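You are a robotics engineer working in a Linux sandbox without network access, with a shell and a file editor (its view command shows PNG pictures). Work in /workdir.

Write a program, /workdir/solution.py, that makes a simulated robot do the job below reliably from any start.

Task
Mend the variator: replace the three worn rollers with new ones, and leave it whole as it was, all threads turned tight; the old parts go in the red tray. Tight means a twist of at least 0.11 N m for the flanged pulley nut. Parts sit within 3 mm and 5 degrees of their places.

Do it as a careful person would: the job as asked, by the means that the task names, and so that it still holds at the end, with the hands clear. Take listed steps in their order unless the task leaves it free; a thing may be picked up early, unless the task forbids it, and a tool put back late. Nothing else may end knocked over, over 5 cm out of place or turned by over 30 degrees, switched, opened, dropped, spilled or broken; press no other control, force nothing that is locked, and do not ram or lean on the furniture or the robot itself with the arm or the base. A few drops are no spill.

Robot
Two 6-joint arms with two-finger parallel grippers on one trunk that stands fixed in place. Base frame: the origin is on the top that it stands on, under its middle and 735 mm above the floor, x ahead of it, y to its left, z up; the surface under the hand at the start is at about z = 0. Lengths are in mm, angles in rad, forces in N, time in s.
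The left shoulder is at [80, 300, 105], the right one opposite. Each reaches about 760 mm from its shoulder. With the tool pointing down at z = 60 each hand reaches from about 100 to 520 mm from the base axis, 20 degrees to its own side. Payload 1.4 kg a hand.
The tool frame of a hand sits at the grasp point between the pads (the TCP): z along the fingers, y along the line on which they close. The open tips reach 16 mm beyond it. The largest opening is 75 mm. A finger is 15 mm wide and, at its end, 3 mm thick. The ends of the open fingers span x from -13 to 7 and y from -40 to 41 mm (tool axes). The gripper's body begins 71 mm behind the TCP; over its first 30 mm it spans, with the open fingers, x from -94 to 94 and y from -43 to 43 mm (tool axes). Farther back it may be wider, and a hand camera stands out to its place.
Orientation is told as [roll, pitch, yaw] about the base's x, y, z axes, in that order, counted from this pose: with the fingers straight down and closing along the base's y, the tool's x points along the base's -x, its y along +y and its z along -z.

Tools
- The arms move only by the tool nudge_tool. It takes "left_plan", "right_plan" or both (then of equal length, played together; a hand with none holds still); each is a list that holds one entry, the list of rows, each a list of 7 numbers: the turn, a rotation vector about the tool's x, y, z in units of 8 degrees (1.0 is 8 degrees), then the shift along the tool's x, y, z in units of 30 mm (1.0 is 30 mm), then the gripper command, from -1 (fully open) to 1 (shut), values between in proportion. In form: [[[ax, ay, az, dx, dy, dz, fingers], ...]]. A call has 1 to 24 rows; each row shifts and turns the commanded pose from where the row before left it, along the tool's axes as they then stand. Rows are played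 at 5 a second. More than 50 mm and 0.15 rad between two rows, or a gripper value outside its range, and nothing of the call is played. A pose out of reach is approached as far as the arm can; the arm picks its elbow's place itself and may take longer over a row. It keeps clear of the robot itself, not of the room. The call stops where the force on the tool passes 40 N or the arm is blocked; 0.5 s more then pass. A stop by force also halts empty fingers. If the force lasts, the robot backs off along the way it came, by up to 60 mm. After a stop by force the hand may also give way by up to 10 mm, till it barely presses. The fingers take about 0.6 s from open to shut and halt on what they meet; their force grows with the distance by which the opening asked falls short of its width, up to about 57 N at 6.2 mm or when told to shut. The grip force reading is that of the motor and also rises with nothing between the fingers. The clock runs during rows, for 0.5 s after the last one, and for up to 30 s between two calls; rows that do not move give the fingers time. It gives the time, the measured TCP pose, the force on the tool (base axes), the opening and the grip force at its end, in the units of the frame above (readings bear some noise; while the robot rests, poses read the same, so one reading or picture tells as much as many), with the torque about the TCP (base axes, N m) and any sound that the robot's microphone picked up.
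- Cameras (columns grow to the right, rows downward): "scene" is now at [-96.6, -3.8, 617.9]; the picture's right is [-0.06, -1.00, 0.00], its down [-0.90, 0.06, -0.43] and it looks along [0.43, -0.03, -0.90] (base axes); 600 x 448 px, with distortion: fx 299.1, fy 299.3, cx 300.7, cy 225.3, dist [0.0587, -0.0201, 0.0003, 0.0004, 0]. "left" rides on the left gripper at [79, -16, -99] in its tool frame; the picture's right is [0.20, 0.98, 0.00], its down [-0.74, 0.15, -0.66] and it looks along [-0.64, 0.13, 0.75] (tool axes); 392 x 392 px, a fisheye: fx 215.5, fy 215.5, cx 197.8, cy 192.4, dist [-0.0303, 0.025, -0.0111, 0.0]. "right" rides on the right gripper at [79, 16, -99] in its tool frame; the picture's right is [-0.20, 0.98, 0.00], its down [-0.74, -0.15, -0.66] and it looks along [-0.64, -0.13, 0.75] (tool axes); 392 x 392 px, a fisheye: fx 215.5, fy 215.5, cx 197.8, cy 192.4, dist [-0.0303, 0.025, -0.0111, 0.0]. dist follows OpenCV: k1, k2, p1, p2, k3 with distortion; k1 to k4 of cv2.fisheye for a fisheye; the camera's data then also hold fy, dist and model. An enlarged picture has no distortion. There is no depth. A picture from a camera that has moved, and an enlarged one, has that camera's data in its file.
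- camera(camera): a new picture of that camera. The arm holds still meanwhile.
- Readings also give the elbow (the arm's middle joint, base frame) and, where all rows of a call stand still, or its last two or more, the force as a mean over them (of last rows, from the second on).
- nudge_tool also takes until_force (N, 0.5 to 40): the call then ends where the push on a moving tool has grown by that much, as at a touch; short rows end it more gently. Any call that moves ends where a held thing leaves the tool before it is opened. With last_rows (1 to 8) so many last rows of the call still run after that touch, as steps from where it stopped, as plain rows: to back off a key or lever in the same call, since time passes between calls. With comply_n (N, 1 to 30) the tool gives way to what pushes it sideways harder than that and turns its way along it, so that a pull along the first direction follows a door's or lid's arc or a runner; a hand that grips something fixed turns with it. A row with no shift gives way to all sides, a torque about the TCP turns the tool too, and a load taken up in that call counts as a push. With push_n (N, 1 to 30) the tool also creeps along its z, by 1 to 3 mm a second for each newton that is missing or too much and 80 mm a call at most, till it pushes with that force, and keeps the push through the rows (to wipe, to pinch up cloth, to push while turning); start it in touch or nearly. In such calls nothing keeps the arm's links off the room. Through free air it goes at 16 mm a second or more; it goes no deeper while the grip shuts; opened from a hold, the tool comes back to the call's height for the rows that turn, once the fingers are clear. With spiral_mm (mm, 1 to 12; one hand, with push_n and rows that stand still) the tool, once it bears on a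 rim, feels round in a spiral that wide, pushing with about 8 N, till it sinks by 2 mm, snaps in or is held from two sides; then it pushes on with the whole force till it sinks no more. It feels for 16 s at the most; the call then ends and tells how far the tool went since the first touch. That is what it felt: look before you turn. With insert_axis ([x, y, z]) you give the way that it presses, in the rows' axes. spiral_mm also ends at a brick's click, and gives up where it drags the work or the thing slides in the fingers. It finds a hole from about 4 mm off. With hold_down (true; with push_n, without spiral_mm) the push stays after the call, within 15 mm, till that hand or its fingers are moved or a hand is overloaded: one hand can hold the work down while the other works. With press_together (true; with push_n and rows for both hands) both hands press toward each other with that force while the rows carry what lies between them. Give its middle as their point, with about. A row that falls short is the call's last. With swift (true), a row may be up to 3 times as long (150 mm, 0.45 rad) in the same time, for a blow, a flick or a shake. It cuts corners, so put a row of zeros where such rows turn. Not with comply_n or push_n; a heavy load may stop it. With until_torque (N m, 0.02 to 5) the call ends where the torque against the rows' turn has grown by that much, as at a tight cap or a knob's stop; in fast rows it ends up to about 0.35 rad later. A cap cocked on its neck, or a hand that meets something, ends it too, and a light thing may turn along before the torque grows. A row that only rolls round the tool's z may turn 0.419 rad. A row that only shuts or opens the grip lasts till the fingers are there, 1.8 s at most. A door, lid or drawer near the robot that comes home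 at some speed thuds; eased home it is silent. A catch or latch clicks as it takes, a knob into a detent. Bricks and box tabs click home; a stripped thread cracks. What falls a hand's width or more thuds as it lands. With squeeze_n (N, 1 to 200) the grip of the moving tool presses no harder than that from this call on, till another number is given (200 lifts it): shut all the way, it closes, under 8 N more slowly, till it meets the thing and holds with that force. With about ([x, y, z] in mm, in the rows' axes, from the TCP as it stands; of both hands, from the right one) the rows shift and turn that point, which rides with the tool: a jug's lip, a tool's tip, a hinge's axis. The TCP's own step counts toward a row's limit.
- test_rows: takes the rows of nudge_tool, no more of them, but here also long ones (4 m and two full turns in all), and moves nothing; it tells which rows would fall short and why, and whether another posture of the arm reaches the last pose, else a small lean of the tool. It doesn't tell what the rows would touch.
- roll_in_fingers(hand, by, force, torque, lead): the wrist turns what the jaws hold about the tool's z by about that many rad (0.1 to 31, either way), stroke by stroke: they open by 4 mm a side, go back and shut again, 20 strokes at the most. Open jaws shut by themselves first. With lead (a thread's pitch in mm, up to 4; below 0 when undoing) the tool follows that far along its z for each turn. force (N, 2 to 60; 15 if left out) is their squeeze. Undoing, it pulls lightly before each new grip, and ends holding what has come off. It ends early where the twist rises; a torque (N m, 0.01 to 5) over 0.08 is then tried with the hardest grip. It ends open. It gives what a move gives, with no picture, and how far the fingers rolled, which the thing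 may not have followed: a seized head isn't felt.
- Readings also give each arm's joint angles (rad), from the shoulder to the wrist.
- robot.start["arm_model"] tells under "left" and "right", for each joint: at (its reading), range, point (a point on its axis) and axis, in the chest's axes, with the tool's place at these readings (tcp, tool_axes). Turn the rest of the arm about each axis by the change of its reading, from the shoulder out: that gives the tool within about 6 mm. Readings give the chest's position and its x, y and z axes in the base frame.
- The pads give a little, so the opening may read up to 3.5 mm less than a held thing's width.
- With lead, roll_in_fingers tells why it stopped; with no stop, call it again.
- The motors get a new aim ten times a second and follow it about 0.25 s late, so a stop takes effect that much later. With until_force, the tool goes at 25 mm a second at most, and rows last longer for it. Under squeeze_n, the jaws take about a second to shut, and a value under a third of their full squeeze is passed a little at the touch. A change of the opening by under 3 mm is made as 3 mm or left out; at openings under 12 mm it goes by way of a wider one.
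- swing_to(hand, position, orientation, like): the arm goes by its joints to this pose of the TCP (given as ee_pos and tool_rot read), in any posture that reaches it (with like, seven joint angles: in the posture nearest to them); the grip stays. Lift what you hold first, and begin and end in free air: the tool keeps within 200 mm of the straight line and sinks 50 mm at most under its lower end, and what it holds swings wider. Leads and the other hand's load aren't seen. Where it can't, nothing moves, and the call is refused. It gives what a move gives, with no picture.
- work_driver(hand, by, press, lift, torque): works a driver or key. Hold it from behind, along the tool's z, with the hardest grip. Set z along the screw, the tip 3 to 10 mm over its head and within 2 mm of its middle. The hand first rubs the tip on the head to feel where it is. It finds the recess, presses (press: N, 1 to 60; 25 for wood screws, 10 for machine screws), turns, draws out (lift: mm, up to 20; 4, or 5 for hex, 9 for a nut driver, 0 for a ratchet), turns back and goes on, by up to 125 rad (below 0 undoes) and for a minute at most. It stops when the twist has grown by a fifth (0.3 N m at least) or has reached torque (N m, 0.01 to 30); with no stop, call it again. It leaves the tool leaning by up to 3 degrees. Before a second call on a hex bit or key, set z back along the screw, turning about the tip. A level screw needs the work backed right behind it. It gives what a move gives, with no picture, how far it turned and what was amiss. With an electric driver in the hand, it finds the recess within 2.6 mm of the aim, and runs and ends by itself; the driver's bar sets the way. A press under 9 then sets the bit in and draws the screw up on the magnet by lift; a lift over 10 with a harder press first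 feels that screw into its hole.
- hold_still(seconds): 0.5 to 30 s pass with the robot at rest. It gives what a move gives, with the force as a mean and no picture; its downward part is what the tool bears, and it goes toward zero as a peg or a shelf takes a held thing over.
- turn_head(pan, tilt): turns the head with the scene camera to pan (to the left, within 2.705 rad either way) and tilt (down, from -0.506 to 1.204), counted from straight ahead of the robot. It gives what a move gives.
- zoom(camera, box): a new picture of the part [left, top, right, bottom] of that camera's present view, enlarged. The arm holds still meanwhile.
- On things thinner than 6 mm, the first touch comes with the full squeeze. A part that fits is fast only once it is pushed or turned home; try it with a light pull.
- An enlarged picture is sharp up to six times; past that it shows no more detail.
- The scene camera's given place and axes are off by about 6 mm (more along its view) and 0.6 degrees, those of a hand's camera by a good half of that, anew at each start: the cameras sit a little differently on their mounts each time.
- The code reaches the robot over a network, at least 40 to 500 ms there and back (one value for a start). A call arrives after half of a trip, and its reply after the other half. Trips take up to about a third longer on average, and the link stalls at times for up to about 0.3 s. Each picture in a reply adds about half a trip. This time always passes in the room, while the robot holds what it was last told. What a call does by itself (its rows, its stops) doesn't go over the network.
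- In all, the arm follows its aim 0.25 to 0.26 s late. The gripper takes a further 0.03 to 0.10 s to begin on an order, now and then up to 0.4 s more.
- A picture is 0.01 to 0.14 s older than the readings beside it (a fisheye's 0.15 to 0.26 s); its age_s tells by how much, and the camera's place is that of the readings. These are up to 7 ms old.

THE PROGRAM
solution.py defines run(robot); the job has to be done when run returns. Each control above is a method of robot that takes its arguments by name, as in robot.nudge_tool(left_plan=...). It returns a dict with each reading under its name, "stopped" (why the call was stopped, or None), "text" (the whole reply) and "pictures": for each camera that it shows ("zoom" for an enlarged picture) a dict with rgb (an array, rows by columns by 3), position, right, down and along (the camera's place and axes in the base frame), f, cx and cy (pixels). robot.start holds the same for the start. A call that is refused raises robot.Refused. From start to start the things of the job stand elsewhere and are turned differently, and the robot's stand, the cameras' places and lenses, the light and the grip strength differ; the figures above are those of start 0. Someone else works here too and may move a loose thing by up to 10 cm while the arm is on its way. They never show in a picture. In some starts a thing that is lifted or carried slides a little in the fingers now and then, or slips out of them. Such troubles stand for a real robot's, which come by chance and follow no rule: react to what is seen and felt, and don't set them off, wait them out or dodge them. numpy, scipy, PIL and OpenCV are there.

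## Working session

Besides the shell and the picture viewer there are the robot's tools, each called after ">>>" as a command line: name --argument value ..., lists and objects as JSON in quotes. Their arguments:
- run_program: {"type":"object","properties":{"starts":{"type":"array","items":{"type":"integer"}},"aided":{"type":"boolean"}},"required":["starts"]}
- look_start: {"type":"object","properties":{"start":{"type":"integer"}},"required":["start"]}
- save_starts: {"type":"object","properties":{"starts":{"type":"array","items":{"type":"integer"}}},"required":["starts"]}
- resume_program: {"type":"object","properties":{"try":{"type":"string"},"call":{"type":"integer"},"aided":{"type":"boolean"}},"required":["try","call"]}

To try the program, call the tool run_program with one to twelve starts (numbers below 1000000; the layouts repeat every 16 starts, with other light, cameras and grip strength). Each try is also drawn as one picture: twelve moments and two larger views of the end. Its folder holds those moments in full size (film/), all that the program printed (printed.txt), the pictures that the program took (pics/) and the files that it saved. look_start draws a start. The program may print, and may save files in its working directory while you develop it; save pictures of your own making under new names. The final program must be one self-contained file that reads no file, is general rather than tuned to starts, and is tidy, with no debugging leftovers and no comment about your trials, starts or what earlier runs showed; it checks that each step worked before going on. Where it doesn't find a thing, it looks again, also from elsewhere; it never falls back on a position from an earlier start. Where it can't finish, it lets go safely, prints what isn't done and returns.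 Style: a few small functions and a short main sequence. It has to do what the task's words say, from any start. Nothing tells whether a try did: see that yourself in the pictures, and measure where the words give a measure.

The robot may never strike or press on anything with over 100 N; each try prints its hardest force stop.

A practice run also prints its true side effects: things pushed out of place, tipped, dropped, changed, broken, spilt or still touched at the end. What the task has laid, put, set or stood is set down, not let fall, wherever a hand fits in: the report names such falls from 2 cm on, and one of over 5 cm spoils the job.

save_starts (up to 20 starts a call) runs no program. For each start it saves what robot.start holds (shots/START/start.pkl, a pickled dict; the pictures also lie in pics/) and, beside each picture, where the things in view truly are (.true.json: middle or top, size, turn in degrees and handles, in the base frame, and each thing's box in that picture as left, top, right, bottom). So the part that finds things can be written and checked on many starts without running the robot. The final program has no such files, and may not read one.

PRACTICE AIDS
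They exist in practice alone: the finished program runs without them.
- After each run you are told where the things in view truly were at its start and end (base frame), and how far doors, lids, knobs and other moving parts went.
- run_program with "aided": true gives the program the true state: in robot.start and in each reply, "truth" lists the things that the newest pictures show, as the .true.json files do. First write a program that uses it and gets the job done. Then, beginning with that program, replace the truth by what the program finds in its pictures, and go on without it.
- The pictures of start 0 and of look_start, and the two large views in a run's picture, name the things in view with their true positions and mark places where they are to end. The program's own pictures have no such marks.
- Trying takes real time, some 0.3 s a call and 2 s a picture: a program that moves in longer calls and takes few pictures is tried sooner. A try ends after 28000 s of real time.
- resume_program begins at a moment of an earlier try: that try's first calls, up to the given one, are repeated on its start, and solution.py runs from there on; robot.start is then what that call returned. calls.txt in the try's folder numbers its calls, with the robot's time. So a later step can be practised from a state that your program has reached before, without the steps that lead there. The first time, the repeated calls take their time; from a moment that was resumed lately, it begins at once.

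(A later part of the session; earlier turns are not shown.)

```bash
cd /workdir; ls; ls dev | head -80; wc -l src/*.py dev/core.py
```

```text
dev
pics
runs
shots
solution.py
src
start0
__pycache__
base.py
build.py
core.py
devsol.py
dropsol.py
dv.py
ed.py
fit.py
kin.py
loc.py
mkset.py
mont.py
rp.py
set.pkl
src_v1
src_v2
src_v3a
sv.py
t1.py
t10.py
t11.py
t12.py
t13.py
t14.py
t15.py
t16.py
t17.py
t18.py
t19.py
t2.py
t20.py
t21.py
t22.py
t23.py
t24.py
t25.py
t26.py
t27.py
t28.py
t29.py
t3.py
t30.py
t31.py
t32.py
t33.py
t34.py
t35.py
t36.py
t37.py
t38.py
t39.py
t4.py
t40.py
t41.py
t42.py
t43.py
t44.py
t45.py
t46.py
t47.py
t48.py
t49.py
t5.py
t50.py
t51.py
t6.py
t7.py
t8.py
t9.py
v1_solution.py
v2a.py
v2b.py
v3a.py
views.py
vis.py
   106 src/a_geom.py
   276 src/b_vision.py
   293 src/c_hand.py
   194 src/d_scene.py
   261 src/e_carry.py
   314 src/f_job.py
    38 src/g_main.py
  1482 dev/core.py
  2964 total
```

```bash
cd /workdir; python3 dev/build.py; cat src/a_geom.py src/b_vision.py
```

```text
"""Mends a scooter variator: nut and ramp plate off, worn rollers out, new ones in, plate and nut back on.

Lengths are in mm and angles in rad; poses are 4 x 4 matrices. The arms' readings are some millimetres and degrees
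off, so each hand keeps an estimate of its error, which it renews whenever its camera sees the variator.
"""
import itertools
from contextlib import suppress
from dataclasses import dataclass
from functools import cache

import cv2
import numpy as np
from scipy.ndimage import binary_fill_holes, map_coordinates
from scipy.spatial.transform import Rotation

UP = np.array([0., 0., 1.])
DOWN = np.diag([-1., 1., -1.])
TIP = 16.
RANDOM = np.random.default_rng(0)


class Mishap(Exception):
    """A try has failed; the step may look again and start anew."""


class Trouble(Exception):
    """A step has failed for good."""


# ---------------------------------------------------------------- poses

def turn(vector):
    return cv2.Rodrigues(np.asarray(vector, float))[0]


def pose(position=(0, 0, 0), rotation=np.eye(3)):
    T = np.eye(4)
    T[:3, :3], T[:3, 3] = rotation, position
    return T


def upright(position, yaw=0.):
    return pose(position, turn(yaw * UP))


def hand_pose(point, yaw, pitch=0., lean=0., short=0.):
    """The tool's pose with the fingertips this short of a point; pitch is about the line on which they close."""
    return pose(point, turn(yaw * UP) @ turn([0, pitch, 0]) @ DOWN @ turn([lean, 0, 0])) @ pose([0, 0, -TIP - short])


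def place(T, points):
    return np.asarray(points, float) @ T[:3, :3].T + T[:3, 3]


def moved(T, step):
    """T shifted by step[:3] and turned on the spot by step[3:], both in the base's axes."""
    step = np.r_[step, np.zeros(6 - len(step))]
    return pose(T[:3, 3] + step[:3], turn(step[3:]) @ T[:3, :3])


def step_to(A, B):
    return np.r_[B[:3, 3] - A[:3, 3], Rotation.from_matrix(B[:3, :3] @ A[:3, :3].T).as_rotvec()]


def stepped(poses, pace, swing):
    """The poses, with so many between them that no step is longer than pace or turns by more than swing."""
    way = [poses[0]]
    for A, B in itertools.pairwise(poses):
        whole = step_to(A, B)
        count = int(max(np.linalg.norm(whole[:3]) / pace, np.linalg.norm(whole[3:]) / swing)) + 1
        way += [moved(A, whole * (k + 1) / count) for k in range(count)]
    return way


def carried(offset):
    """The matrix that takes a small step of a body at one point to its step at another point, offset from it."""
    M = np.eye(6)
    M[:3, 3:] = np.cross(np.eye(3), offset).T
    return M


def wrap(angle, period=2 * np.pi):
    return (angle + period / 2) % period - period / 2


def heading(vector):
    return np.arctan2(vector[1], vector[0])


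def apart(a, b):
    """The distance between points as seen from above."""
    return np.linalg.norm(np.asarray(a)[..., :2] - np.asarray(b)[..., :2], axis=-1)


def flat(angle):
    return np.array([np.cos(angle), np.sin(angle), 0.])


def spread(*sigmas):
    return np.diag(np.square(sigmas))


def grid(*ranges):
    return np.array(list(itertools.product(*ranges)), float)


# ---------------------------------------------------------------- shapes
# A shape is a list of convex parts, each covering those before it: (corners, colour, sign). The sign tells whether
# the part shows more (1) or less (-1) of the colour than what lies around it, or either (0); a part without a colour
# only covers. A shape may also be a function that gives such a list for the place from which it is seen.

def drum(radius, *heights, at=(0, 0), sides=48):
    angles = np.arange(sides) * 2 * np.pi / sides
    return np.array([[at[0] + radius * np.cos(a), at[1] + radius * np.sin(a), z] for z in heights for a in angles])


# A finger's cross-sections in the tool's frame: z, least x, most x, thickness.
FINGER = np.array([(16, -5.1, 4.5, 3), (15.5, -5.5, 6.3, 3), (-9, -25.3, 7.5, 6.5), (-29, -44, 9, 15),
                   (-41, -62, 10, 20), (-52, -98, 11, 25), (-68, -98, 11, 26)])


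def fingers(opening):
    """The corners of the two fingers' convex pieces in the tool's frame, beginning with their ends."""
    return [np.array([(x, side * (opening / 2 + y), z) for z, *xs, thick in FINGER[a:b] for x in xs for y in (0.15, thick)])
            for a, b in ((0, 3), (2, 5), (4, 7)) for side in (-1, 1)]


@cache
def hand_points(opening, above=0):
    """Points all over the fingers from this far above their tips, the gripper's body and its camera."""
    cuts = [[np.interp(-z, -FINGER[:, 0], column) for column in FINGER.T] for z in np.arange(TIP - above, -68, -3)]
    points = [grid(np.linspace(low, high, int(high - low) // 5 + 2), side * (opening / 2 + np.array([0, thick / 2, thick])), [z])
              for z, low, high, thick in cuts for side in (-1, 1)]
    body = grid(np.linspace(-94, 15, 12), np.linspace(-43, 43, 9), (-68, -100))
    return np.vstack([*points, body, grid(np.linspace(64, 100, 6), np.linspace(-32, 32, 9), (-86, -118))])


def around(count, parts):
    """The parts, repeated evenly round the z axis."""
    return [(place(upright((0, 0, 0), k * 2 * np.pi / count), corners), colour, sign)
            for corners, colour, sign in parts for k in range(count)]


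def roller_shape(eye):
    """A new roller about its middle, with its axis along z."""
    body = np.vstack([drum(9.97, -6.6, 6.6, sides=32), drum(9.2, -7.4, 7.4, sides=32)])
    return [(body, 'green', 1)] + [(drum(6.9, np.sign(eye[2]) * 7.5, sides=24), 'green', -1)] * int(abs(eye[2]) > 25)


def worn_shape(eye):
    body, *core = roller_shape(eye)
    return [(body[0] * [0.96, 0.96, 1], 'blue', 0)] + [(corners, 'warm', 1) for corners, _, _ in core]


def nut_shape(eye):
    """The nut, standing on its flange."""
    flange, hexagon = (drum(13.6, 0.3, 1.7), 'brass', 1), (drum(10.97, 2, 14, sides=6), 'light', 0)
    if eye[2] < 0:
        return [hexagon, flange, (drum(6.2, 0), 'light', 0)]
    return [flange, hexagon, (drum(10.97, 14, sides=6), 'light', 0), (drum(6.2, 14), 'light', 0)]


def plate_shape(eye):
    """The ramp plate, lying on its rim, with its three slots and the guides beside them."""
    rim, bore = (drum(47.6, 0.3, 2.4), 'steel', 1), (drum(7.9, 23.3 if eye[2] > 0 else 10), 'light', 0)
    if eye[2] < 0:
        return [rim, bore, *around(3, [(grid((39, 47.5), (-6, 6), [1]), 'light', 0)])]
    guide = np.vstack([grid((39, 47.7), [3], (0, 6.2)), grid((39, 47.7), [6], [6.2]), [(39, 6, 5), (47.7, 6, 2.4)]])
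    return [rim, (drum(14, 12, 24), None, 0), bore, *around(3, [(grid((39, 49), (-3.1, 3.1), [4]), 'steel', -1)]),
            *around(3, [(guide * [1, side, 1], 'light', 0) for side in (-1, 1)])]


CHANNEL_R, CHANNEL_Z, PLATE_Z, NUT_Z, SHAFT_Z, PITCH = 29.5, 70., 77., 101., 114., 1.25
THREAD_Z = 109.  # the nut's foot where its thread takes
NUT_GRIP, HUB_GRIP = 6.5, 14.5  # the fingertips' height above the foot of the nut and of the plate
SPARE = 14.  # by how much the fingers open wider than a part
TIGHT = 0.3  # N m as read: the 0.11 that is asked, with room for the wrist's friction
LYING = pose(rotation=turn([np.pi / 2, 0, 0]))
VARIATOR = [(grid((-70, 70), (-70, 70), (0, 8)), 'blue', 1),
            *[(drum(5.3, 10, 12.4, at=at, sides=12), 'blue', -1) for at in grid((-59, 59), (-59, 59))],
            (drum(57.5, 32), None, 0), (drum(57.5, 57.3), 'light', 1), (drum(50.85, 73.25), 'light', 1),
            (drum(47.7, 79.4), None, 0), (drum(14, 90, 115), None, 0)]
SHAFT = [(drum(11, 70, 88), None, 0), (drum(7, 88, SHAFT_Z), None, 0)]
WALLS = [(place(upright((0, 0, 0), np.pi / 6), grid((20, 45), (8.7 * side, 10.9 * side), [69.5])), 'light', 0)
         for side in (-1, 1)]
RIBS = [*around(6, WALLS), *SHAFT]
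POSTS = [*around(3, [(grid((40, 48), (-1.75, 1.75), (74, 87)), 'light', 0)]), *SHAFT]


@dataclass(eq=False)
class Part:
    """A thing that is carried. Its own z axis is the one that it is round about."""
    name: str
    shape: object
    hull: np.ndarray  # points that enclose it
    radius: float
    width: float  # what the fingers read when they hold it for the work
    tilts: tuple  # how its axis may lean when it lies loose, beginning with the way that it should
    period: float  # the turn about its axis after which it looks the same; 0 if it is round
    tint: tuple  # the least and the most blue and green that it shows, beyond the table's
    aside: tuple  # about where it is laid down for a while, on the left hand's side


NEW = Part('new roller', roller_shape, drum(10, -7.5, 7.5), 12, 14.4, (np.pi / 2, 0, 0.5, 1.05), 0,
           ((-9, 0.28), (9, 9)), (140, 120))
WORN = Part('worn roller', worn_shape, NEW.hull, 12, 14.4, NEW.tilts, 0, ((0.11, -0.05), (0.36, 0.06)), (140, 120))
NUT = Part('nut', nut_shape, np.vstack([drum(13.6, 0, 2), drum(11, 14)]), 14, 18.3, (0, 0.45, 1.85, 2.7, np.pi), np.pi / 3,
           ((-9, 0.09), (-0.03, 0.42)), (240, 300))
PLATE = Part('ramp plate', plate_shape, np.vstack([drum(47.6, 0, 6), drum(14, 24)]), 48, 27.6, (0, 0.25, 0.6, 1.0),
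             2 * np.pi / 3, ((0.38, -0.03), (0.8, 0.1)), (120, 135))


def squared(held):
    """A part's pose in the hand, once the pads have centred it and turned it square to them."""
    across = np.sign(held[1, 2]) * UP if abs(held[1, 2]) > 0.7 else flat(heading(held[1, :3]))
    return pose(held[:3, 3] * [1, 0, 1], turn(np.cross(held[:3, :3] @ across, [0, 1, 0])) @ held[:3, :3])


def turns_of(part, T):
    """The part's pose T, turned in small steps about its own axis."""
    return [T @ upright((0, 0, 0), angle) for angle in np.arange(-0.5, 0.5, 0.1 if part is NUT else 0.04) * part.period]


# ---------------------------------------------------------------- pictures

def signed(sign, values):
    return sign * values if sign else np.abs(values)


class View:
    """An enlarged picture, the pose of its camera, and the parts that hide things in it."""

    def __init__(self, picture, camera, covers=()):
        self.camera, self.covers = camera, list(covers)
        self.f, self.middle = picture['f'], np.array([picture['cx'], picture['cy']])
        r, g, b = cv2.GaussianBlur(picture['rgb'].astype(np.float32), (0, 0), 0.7).transpose(2, 0, 1)
        self.colours = dict(light=(r + g + b) / 3, blue=b - r, green=g - (r + b) / 2, warm=r,
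                            steel=-1.5 * abs(b - r) - g / 2, brass=390 * (g - b) / (r + g + b + 60))
        self.size = np.array(r.shape[::-1])

    def project(self, points):
        seen = (points - self.camera[:3, 3]) @ self.camera[:3, :3]
        return self.f * seen[..., :2] / np.maximum(seen[..., 2:], 1) + self.middle

    def point_at(self, pixel, height):
        ray = self.camera[:3, :3] @ np.r_[(np.asarray(pixel) - self.middle) / self.f, 1]
        return self.camera[:3, 3] + ray * (height - self.camera[2, 3]) / min(ray[2], -0.01)

    def sample(self, colour, pixels):
        return map_coordinates(self.colours[colour], [pixels[..., 1], pixels[..., 0]], order=1, mode='nearest')

    def share(self, colour, points):
        pixels = self.project(points)
        return self.sample(colour, pixels) / (self.sample('light', pixels) + 8)

    def tones(self, points):
        """The shares of blue and green and the logarithm of the light on a grid of points."""
        light = np.log(self.sample('light', self.project(points)) + 8)
        return cv2.GaussianBlur(np.dstack([self.share('blue', points), self.share('green', points), light]), (0, 0), 0.8)

    def shows(self, points, covers=()):
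        """Which of the points are in the picture and not behind a cover."""
        hidden = np.zeros(self.size[::-1], np.uint8)
        for cover in [*self.covers, *covers]:
            cv2.fillConvexPoly(hidden, self.hull(cover)[1].round().astype(np.int32), 1)
        pixels, ahead = self.project(points), (points - self.camera[:3, 3]) @ self.camera[:3, 2] > 1
        return ahead & self.holds(pixels) & (map_coordinates(hidden, [pixels[..., 1], pixels[..., 0]], order=0) == 0)

    def holds(self, pixels, margin=3):
        return ((pixels >= margin) & (pixels < self.size - 1 - margin)).all(-1)

    def hull(self, corners):
        pixels = self.project(corners).clip(-2e4, 2e4)
        order = cv2.convexHull(pixels.astype(np.float32), returnPoints=False)[:, 0]
        return corners[order], pixels[order]

    def outline(self, shape, T, spacing=5):
        """The shape's visible edges: for each part its points, their outward pixel normals, colour and sign."""
        hidden, edges = np.zeros(self.size[::-1], np.uint8), []
        shape = shape(place(np.linalg.inv(T), self.camera[:3, 3])) if callable(shape) else shape
        parts = [(place(T, corners), colour, sign) for corners, colour, sign in shape]
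        for corners, colour, sign in reversed(parts + [(cover, None, 0) for cover in self.covers]):
            ends, pixels = self.hull(corners)
            if colour:
                sides = np.roll(pixels, -1, 0) - pixels
                run = np.r_[0, np.cumsum(np.linalg.norm(sides, axis=1))]
                at = np.interp(np.arange(0.5, run[-1], max(spacing, run[-1] / 400)), run, np.arange(len(run)))
                k = at.astype(int)
                points = ends[k] + (at - k)[:, None] * (np.roll(ends, -1, 0) - ends)[k]
                normals = sides[k][:, ::-1] * [1, -1] / np.diff(run)[k, None]
                u = self.project(points)
                free = self.holds(u)
                free[free] = hidden[tuple(u[free].round().astype(int).T[::-1])] == 0
                edges.append((points[free], normals[free], colour, sign))
            cv2.fillConvexPoly(hidden, pixels.round().astype(np.int32), 1)
            cv2.polylines(hidden, [pixels.round().astype(np.int32)], True, 1, 4)
        return edges

    def contrast(self, colour, pixels, normals, gap):
        inner, outer = pixels - gap * normals, pixels + gap * normals
        level = (self.sample('light', inner) + self.sample('light', outer)) / 2 + 15
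        return (self.sample(colour, inner) - self.sample(colour, outer)) / level

    def scores(self, shape, T, steps=np.zeros((1, 6)), gap=2.):
        """How well the shape's edges show, from -1 to 1, with T moved by each of the small steps."""
        marks = []
        for points, normals, colour, sign in self.outline(shape, T, 3 + gap):
            shifted = points + steps[:, None, :3] + np.cross(steps[:, None, 3:], points - T[:3, 3])
            marks.append(np.tanh(3 * signed(sign, self.contrast(colour, self.project(shifted), normals, gap))))
        marks = np.concatenate(marks, 1)
        return marks.sum(1) / max(marks.shape[1], 10)

    def find(self, shape, guesses, doubt, tries=4):
        """Seeks the shape around the guesses, as far as their covariance allows. Gives what fit gives."""
        steps = RANDOM.multivariate_normal(np.zeros(6), 2 * doubt, 300 + 2000 // len(guesses))
        steps[0] = 0
        middle = guesses[0][:3, 3]
        gap = np.clip(0.3 * self.project(middle + steps[:, :3]).std(0).max(), 2, 14)
        marks = np.array([self.scores(shape, T, steps, gap) for T in guesses])
        reaches = [reach for reach in (18, 12, 8, 5) if reach < 2 * gap] + [3, 3, 2, 2]
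        fits = [self.fit(shape, guesses[k], doubt, moved(guesses[k], steps[j]), reaches)
                for k, j in zip(*np.unravel_index(np.argsort(-marks, None)[:tries], marks.shape))]
        return max(fits, key=lambda fit: fit[2])

    def match(self, shape, T, reach):
        """Seeks each edge point of the shape within reach pixels: points, normals, pixels found, how many sought."""
        offsets = np.arange(-reach - 0.5, reach + 0.6, 0.5)
        found, sought = [], 0
        for points, normals, colour, sign in self.outline(shape, T):
            line = self.project(points)[:, None] + offsets[:, None] * normals[:, None]
            rise = signed(sign, self.sample(colour, line - 0.5 * normals[:, None])
                          - self.sample(colour, line + 0.5 * normals[:, None]))
            k = np.argmax(rise * np.exp(-0.5 * (offsets / reach) ** 2), 1).clip(1, len(offsets) - 2)
            i = np.arange(len(k))
            before, peak, after = rise[i, k - 1], rise[i, k], rise[i, k + 1]
            fine = 0.25 * np.clip((before - after) / np.minimum(before - 2 * peak + after, -1e-6), -2, 2)
            pixels = line[i, k] + fine[:, None] * normals
            good = signed(sign, self.contrast(colour, pixels, normals, 1.5)) > 0.07
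            good &= peak >= 0.9 * np.maximum(before, after)
            found.append((points[good], normals[good], pixels[good]))
            sought += len(points)
        return *map(np.concatenate, zip(*found)), sought

    def fit(self, shape, guess, doubt, start=None, reaches=(8, 5, 3, 2, 2)):
        """Lays the shape onto its edges, given a guess with its covariance: pose, covariance, share of edges met."""
        T, prior = guess if start is None else start, np.linalg.inv(doubt)
        tiny = np.array([0.05] * 3 + [5e-4] * 3)
        for reach in reaches:
            points, normals, pixels, sought = self.match(shape, T, reach)
            own = place(np.linalg.inv(T), points)

            def misses(T):
                return ((self.project(place(T, own)) - pixels) * normals).sum(1)

            for _ in range(4):
                miss = misses(T)
                slope = np.array([misses(moved(T, step)) - miss for step in np.diag(tiny)]).T / tiny
                weight = 1 / (1 + (miss / max(0.4, reach / 5)) ** 2) / max(0.7, reach / 3) ** 2
                firmness = slope.T * weight @ slope + prior
                T = moved(T, np.linalg.solve(firmness, prior @ step_to(T, guess) - slope.T * weight @ miss))
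        return T, np.linalg.inv(firmness), np.sum(np.abs(misses(T)) < 0.8 + self.f / 2000) / max(sought, 20)


def lens_pose(picture):
    axes = np.array([picture['right'], picture['down'], picture['along']], float).T
    return pose(picture['position'], Rotation.from_matrix(axes).as_matrix())


def enlarge(robot, name, camera, points):
    """An enlarged picture of the part of a camera's view that holds the points."""
    lens = robot.start['pictures'][name]
    seen = place(np.linalg.inv(camera), points)
    off = np.linalg.norm(seen[:, :2], axis=1, keepdims=True) + 1e-9
    angle = np.arctan2(off, seen[:, 2:])
    radius = angle if lens.get('model') == 'fisheye' else np.tan(np.minimum(angle, 1.3))
    size = np.array(lens['rgb'].shape[1::-1])
    pixels = (lens['f'] * radius * seen[:, :2] / off + [lens['cx'], lens['cy']]).clip(0, size)
    extent = size * np.clip(max(np.ptp(pixels, axis=0) / size), 1 / 6, 1)
    corner = ((pixels.min(0) + pixels.max(0) - extent) / 2).clip(0, size - extent)
    return robot.zoom(camera=name, box=[int(v) for v in (*corner, *(corner + extent))])['pictures']['zoom']
```

```bash
cd /workdir; cat src/c_hand.py
```

```text
# ---------------------------------------------------------------- hands

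class Hand:
    """One arm with its gripper and camera. All poses given to it and by it are true ones, as far as it knows."""

    JOINTS = [0, 1, 3, 4, 5, 6]
    PLAY = np.radians([0.2, 0.15, 0.2, 0.3, 0.3, 0.3])
    STICKING = np.radians([0.08, 0.48, 0.32, 0.2, 0.15, 0.14])  # how far a joint's aim must lead for it to move
    JUMPS = np.radians([0, 1, 0, 0, 0.5, 0])  # a joint that starts with a jump is not used for less than this
    ELBOW_Y = -365.  # beyond this an elbow would come near the wall at the bench's right end

    def __init__(self, robot, side):
        self.robot, self.side, self.reply = robot, side, robot.start
        model, chest = robot.start['arm_model'][side], np.array(robot.start['chest position'])
        self.axes, self.pivots, self.rest, self.limits = (np.array(model[key])[self.JOINTS]
                                                          for key in ('axis', 'point', 'at', 'range'))
        self.pivots += chest
        self.home, self.goal, self.lead = self.reading, self.reading, np.zeros(6)
        self.mount = np.linalg.inv(self.reading) @ lens_pose(robot.start['pictures'][side])
        self.grip, self.wide, self.load = -1., 75., 0.  # the fingers' command, their last opening, the width gripped
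        self.part = self.held = self.source = None  # what it carries, its pose in the hand, and where the hand took it
        # The error's terms: joint offsets, sag, play, the tool's own offset, and that of the whole bench.
        self.error = np.zeros(30)
        self.doubt = spread(*np.radians([1, 1, 1, 1.5, 2.5, 3.5]), *np.radians([0, 1, 5, 10, 5, 0]) / 1000, *self.PLAY,
                            1, 1, 1, *[0.007] * 3, 4, 4, 2, 0.005, 0.005, 0.012)

    def tell(self, name):
        return np.array(self.reply[f'{self.side}_{name}'], float)

    @property
    def reading(self):
        return pose(self.tell('ee_pos'), Rotation.from_euler('xyz', self.tell('tool_rot')).as_matrix() @ DOWN)

    @property
    def joints(self):
        return self.tell('joint angles')[self.JOINTS]

    @property
    def opening(self):
        return float(self.tell('gripper_width'))

    @property
    def pose(self):
        return moved(self.reading, self.error_terms(self.joints) @ self.error)

    @property
    def miss(self):
        """The step from where the fingertips are to where they were last sent."""
        return step_to(self.pose @ pose(TIP * UP), self.goal @ pose(TIP * UP))

    def bearing(self, point):
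        return heading(point - self.pivots[0])

    def chain(self, joints):
        """The tool's pose at these joint angles, its step for a turn of each joint, and the elbow's place."""
        T, axes, pivots = np.eye(4), [], []
        for axis, pivot, angle in zip(self.axes, self.pivots, joints - self.rest):
            axes.append(T[:3, :3] @ axis)
            pivots.append(place(T, pivot))
            R = turn(axis * angle)
            T = T @ pose(pivot - R @ pivot, R)
        T = T @ self.home
        return T, np.c_[np.cross(axes, T[:3, 3] - np.array(pivots)), axes].T, pivots[2]

    def error_terms(self, joints):
        T, J, _ = self.chain(joints)
        lever = (carried(T[:3, :3] @ [-44, 0, -90]) @ J)[2]
        return np.hstack([J, J * lever, J, np.kron(np.eye(2), T[:3, :3]), carried(T[:3, 3] - [250, 0, 0])])

    def solve(self, T, joints=None):
        """The joint readings that bring the tool to T, and how far they stay from their limits (-1: there are none)."""
        if joints is None:
            bearing = self.bearing(T[:3, 3] - 44 * T[:3, 0] - 150 * T[:3, 2])
            roll = wrap(heading(T[:3, 1]) - np.pi / 2 - bearing)
            joints = np.array([bearing * self.axes[0, 2], 0.3, 1.5, 1.3, np.pi / 2, roll * self.axes[5, 2]])
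        for _ in range(25):
            at, J, elbow = self.chain(joints)
            miss = step_to(moved(at, self.error_terms(joints) @ self.error), T)
            change = np.linalg.lstsq(J, miss, rcond=None)[0]
            joints = joints + change / max(1, np.abs(change).max() / 0.4)
            if np.abs(change).max() < 2e-4:
                slack = min(*(joints - self.limits[:, 0]), *(self.limits[:, 1] - joints), (elbow[1] - self.ELBOW_Y) / 260)
                return joints, max(slack, -0.9)
        return joints, -1.

    def trace(self, poses):
        """The joint readings along these poses, and the least slack after the first."""
        way = [self.solve(poses[0], self.joints)]
        for T in poses[1:]:
            way.append(self.solve(T, way[-1][0]))
        return np.array([joints for joints, _ in way]), min(slack for _, slack in way[1:])

    def reaches(self, *poses, slack=0.03):
        return all(self.solve(T)[1] > slack for T in poses)

    def leaned(self, T):
        """T, with the fingers leaning away from the shoulder if the wrist cannot bend far enough for it."""
        for _ in range(40):
            joints, slack = self.solve(T)
            if joints[3] < self.limits[3, 1] - 0.02 and slack > -1:
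                break
            T = moved(T, np.r_[0, 0, 0, -0.02 * flat(self.bearing(T[:3, 3]) + np.pi / 2)])
        return T

    def call(self, name, **arguments):
        before = self.joints
        self.reply = getattr(self.robot, name)(**arguments)
        change = np.linalg.norm(self.joints - before)
        keep = np.ones(30)
        keep[12:18] = np.exp(-change / 0.6)
        self.error *= keep
        self.doubt *= np.outer(keep, keep)
        self.doubt[12:18, 12:18] += spread(*self.PLAY) * (1 - keep[12] ** 2 + min(0.1, change * 20))
        self.lead *= not self.reply['stopped']
        if self.load and (self.opening < self.load / 2 - 2 or 'left the tool' in str(self.reply['stopped'])):
            name, self.load, self.part = self.part.name if self.part else 'part', 0., None
            raise Mishap(f'the {name} slipped out of the {self.side} hand')
        return self.reply['stopped']

    @staticmethod
    def rows(aims, grip):
        steps = [step_to(np.eye(4), np.linalg.inv(A) @ B) for A, B in itertools.pairwise(aims)]
        return [[*map(float, np.r_[step[3:] / np.radians(8), step[:3] / 30, grip])] for step in steps]

    def play(self, aims, **options):
        """Plays the steps between these aims and a row of rest. Tells why it was stopped, if it was."""
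        rows = self.rows(stepped([*aims, aims[-1]], 48, 0.148), self.grip)
        for first in range(0, len(rows), 24):
            if stopped := self.call('nudge_tool', **{f'{self.side}_plan': [rows[first:first + 24]]}, **options):
                return stopped
            if 'would meet' in self.reply['text']:
                self.call('nudge_tool', **{f'{self.side}_plan': [self.rows([pose(), pose(-25 * UP)], self.grip)]})
                raise Mishap(f'the {self.side} arm came too near the robot itself')
        return None

    def spare(self, way):
        """The way in joint angles, with the jumpy joints left still if they would barely move."""
        still = np.ptp(way, axis=0) < self.JUMPS
        T, J, _ = self.chain(way[-1])
        J = np.diag([1, 1, 1, 30, 30, 30]) @ carried(TIP * T[:3, 2]) @ J
        dropped = (way - way[0]) * still
        return way - dropped + dropped @ (np.linalg.pinv(J * ~still) @ J).T

    def follow(self, poses, pace=30., swing=0.138, **options):
        """Moves by as much as lies between these poses, one after the other, by pace mm and swing rad a row at most."""
        way, slack = self.trace(stepped(poses, pace, swing))
        if slack == -1:
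            raise Mishap(f'a way is out of reach of the {self.side} arm')
        self.goal, aims = poses[-1], [self.chain(way[0] + self.lead)[0]]
        for before, after in itertools.pairwise(self.spare(way)):
            self.lead = np.clip(self.lead + 5 * (after - before), -self.STICKING, self.STICKING)
            aims.append(self.chain(after + self.lead)[0])
        stopped = self.play(aims, **options)
        if stopped and not options:
            raise Mishap(f'the {self.side} arm was stopped ({stopped})')
        return stopped

    def check_arrival(self, within):
        if np.linalg.norm(self.miss[:3]) > within:
            raise Mishap(f'the {self.side} hand did not get where it should')

    def lift(self, height, pace=8.):
        pressed = moved(self.pose, np.clip(self.miss[2], -5, 0) * UP)
        self.follow([pressed, self.leaned(moved(self.pose, height * UP))], pace)

    def ease(self, start, T, *heights):
        """Creeps down the last bit to T, which the sticking joints follow best."""
        self.follow([start] + [moved(T, height * UP) for height in (*heights, 3, 2, 1.5, 1, 0.5, 0)], 8)

    def go(self, T, within=5.):
        """Comes down to T; till the fingertips are that near, it rises a little and comes again."""
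        self.ease(self.pose, T)
        for _ in range(3):
            if np.linalg.norm(self.miss * [1, 1, 0.35, 8, 8, 25]) > within and self.miss[2] > -7:
                self.ease(moved(self.pose, 0.25 * self.miss), T, 8, 8)
        self.check_arrival(7)

    def lower(self, T):
        """Goes slowly down to T, pressing a little if need be. Tells whether it got there."""
        for _ in range(3):
            self.follow([self.pose, T], 1.5)
            if self.miss[2] > -1.5:
                break
        return self.miss[2] > -3

    def aloft(self, T):
        """T at the travelling height, well away from the mast and from the arm's own foot."""
        hanging = place(self.held, self.part.hull)[:, 2].max() if self.part else 0
        at = np.r_[T[:2, 3], max(T[2, 3], 155, SHAFT_Z + hanging)]
        for centre, radius in ((np.zeros(3), 150), (self.pivots[0], 195)) * 3:
            at[0] = max(at[0], 95)
            at += max(0, radius - apart(at, centre)) * flat(heading(at - centre))
        return self.leaned(pose(at, T[:3, :3]))

    def route(self, start, end):
        """The poses on the way up from start, across and down to end."""
        ends = [self.aloft(T) for T in (start, end)]
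        first, last = (self.solve(T)[0] for T in ends)
        count = int(max(np.abs(last - first).max() / 0.26, apart(ends[0][:3, 3], ends[1][:3, 3]) / 64)) + 1
        across = []
        for share in np.linspace(0, 1, count + 1)[1:-1]:
            joints = first + share * (last - first)
            turned = moved(self.chain(joints)[0], self.error_terms(joints) @ self.error)
            across.append(self.aloft(pose(ends[0][:3, 3] * (1 - share) + ends[1][:3, 3] * share, turned[:3, :3])))
        up, down = (self.leaned(moved(T, max(0, 95 - T[2, 3]) * UP)) for T in (start, end))
        return [start, up, ends[0], *across, ends[1], down, self.leaned(end)]

    def travel(self, T):
        self.follow(self.route(self.pose, T), 33)
        self.check_arrival(25)

    def allows(self, T, opening):
        """Whether the arm can travel to T and move a little there, opened so wide, without meeting the robot itself."""
        if not self.reaches(T, moved(T, 18 * UP)):
            return False
        near = [moved(T, 6 * flat(angle) + up * UP) for up in (16, -3) for angle in np.arange(4) * np.pi / 2]
        way, slack = self.trace(self.route(self.pose, T) + near)
        rows = self.rows([self.chain(joints)[0] for joints in (way[0], *way[1:][-24:])], 1 - 2 * opening / 75)
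        return slack > -0.03 and 'every row is in reach' in self.robot.test_rows(**{f'{self.side}_plan': [rows]})

    def open_to(self, width):
        self.part, self.load, self.wide, self.grip = None, 0., width, 1 - 2 * width / 75
        self.play([pose()])

    def take(self, width):
        """Shuts the fingers on a thing of this width."""
        self.grip = 1.
        self.play([pose()], squeeze_n=40)
        if abs(self.opening - width) > 2.2:
            raise Mishap(f'the {self.side} fingers shut to {self.opening} mm, not {width}')
        self.load = self.opening

    def look(self, points, covered=True):
        """An enlarged view of these points, in which the fingers and, if covered, the part in them hide things."""
        T, covers = self.pose, fingers(self.opening)
        if covered and self.part:
            covers.append(place(self.held, 1.04 * self.part.hull))
        picture = enlarge(self.robot, self.side, T @ self.mount, points)
        return View(picture, T @ self.mount, [place(T, cover) for cover in covers])

    def spot(self, part, guesses, doubt):
        """The part's pose near the guesses from a new picture, or None."""
        margin = part.radius + 2 + 2.5 * np.sqrt(doubt.diagonal()[:3].max())
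        region = np.vstack([drum(margin, 0, sides=8), drum(12, -10, 16, sides=4)])
        T, _, met = self.look(guesses[0][:3, 3] + region, False).find(part.shape, guesses, doubt)
        return T if met > 0.45 else None

    def locate(self, part, guesses, doubt):
        T = self.spot(part, guesses, doubt)
        if T is None:
            raise Mishap(f'the {self.side} camera does not show the {part.name} where it should be')
        return T

    def carry(self, part, T, source):
        """Notes that it now carries the part, which was at T when the hand was at source."""
        self.part, self.held, self.source = part, squared(np.linalg.inv(source) @ T), source

    def measure_held(self):
        """Looks how the carried part sits in the fingers, where it may have slid."""
        T = self.pose
        axes = np.kron(np.eye(2), T[:3, :3])
        seen = self.spot(self.part, [T @ self.held], axes @ spread(2, 0.6, 2, 0.012, 0.03, 0.03) @ axes.T)
        if seen is not None:
            self.held = np.linalg.inv(T) @ seen

    def find_fingers(self):
        """Learns where the camera sits from where it shows the open fingertips."""
        parts = fingers(self.opening)
        shape = [(part, 'warm', -1) for part in parts[:2]] + [(part, None, 0) for part in parts[2:]]
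        view = View(enlarge(self.robot, self.side, self.mount, grid((25, -20), (-55, 55), [TIP])), self.mount)
        T, _, met = view.find(shape, [pose()], spread(3.5, 3.5, 3.5, 1e-4, 1e-4, 1e-4))
        if met > 0.6:
            self.mount = np.linalg.inv(T) @ self.mount
        return met > 0.6

    def sight(self, variator):
        """Looks at the variator, whose pose is known, and learns the arm's error from it. Gives the view, or None."""
        view = self.look(place(variator, np.vstack([drum(82, 0, sides=8), drum(58, 95, sides=8)])))
        slope = -carried(variator[:3, 3] - self.pose[:3, 3]) @ self.error_terms(self.joints)
        doubt = slope @ self.doubt @ slope.T + spread(*[0.05] * 3, *[3e-4] * 3)
        seen, left, met = view.find(VARIATOR, [variator], doubt)
        if met < 0.4:
            return None
        gain = self.doubt @ slope.T @ np.linalg.inv(doubt)
        self.doubt = self.doubt - gain @ (doubt - left) @ gain.T
        back = variator @ np.linalg.inv(seen)
        true = back @ self.pose
        for _ in range(2):
            self.error = self.error - gain @ carried(variator[:3, 3] - true[:3, 3]) @ step_to(self.pose, true)
        view.camera, view.covers = back @ view.camera, [place(back, cover) for cover in view.covers]
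        return view
```

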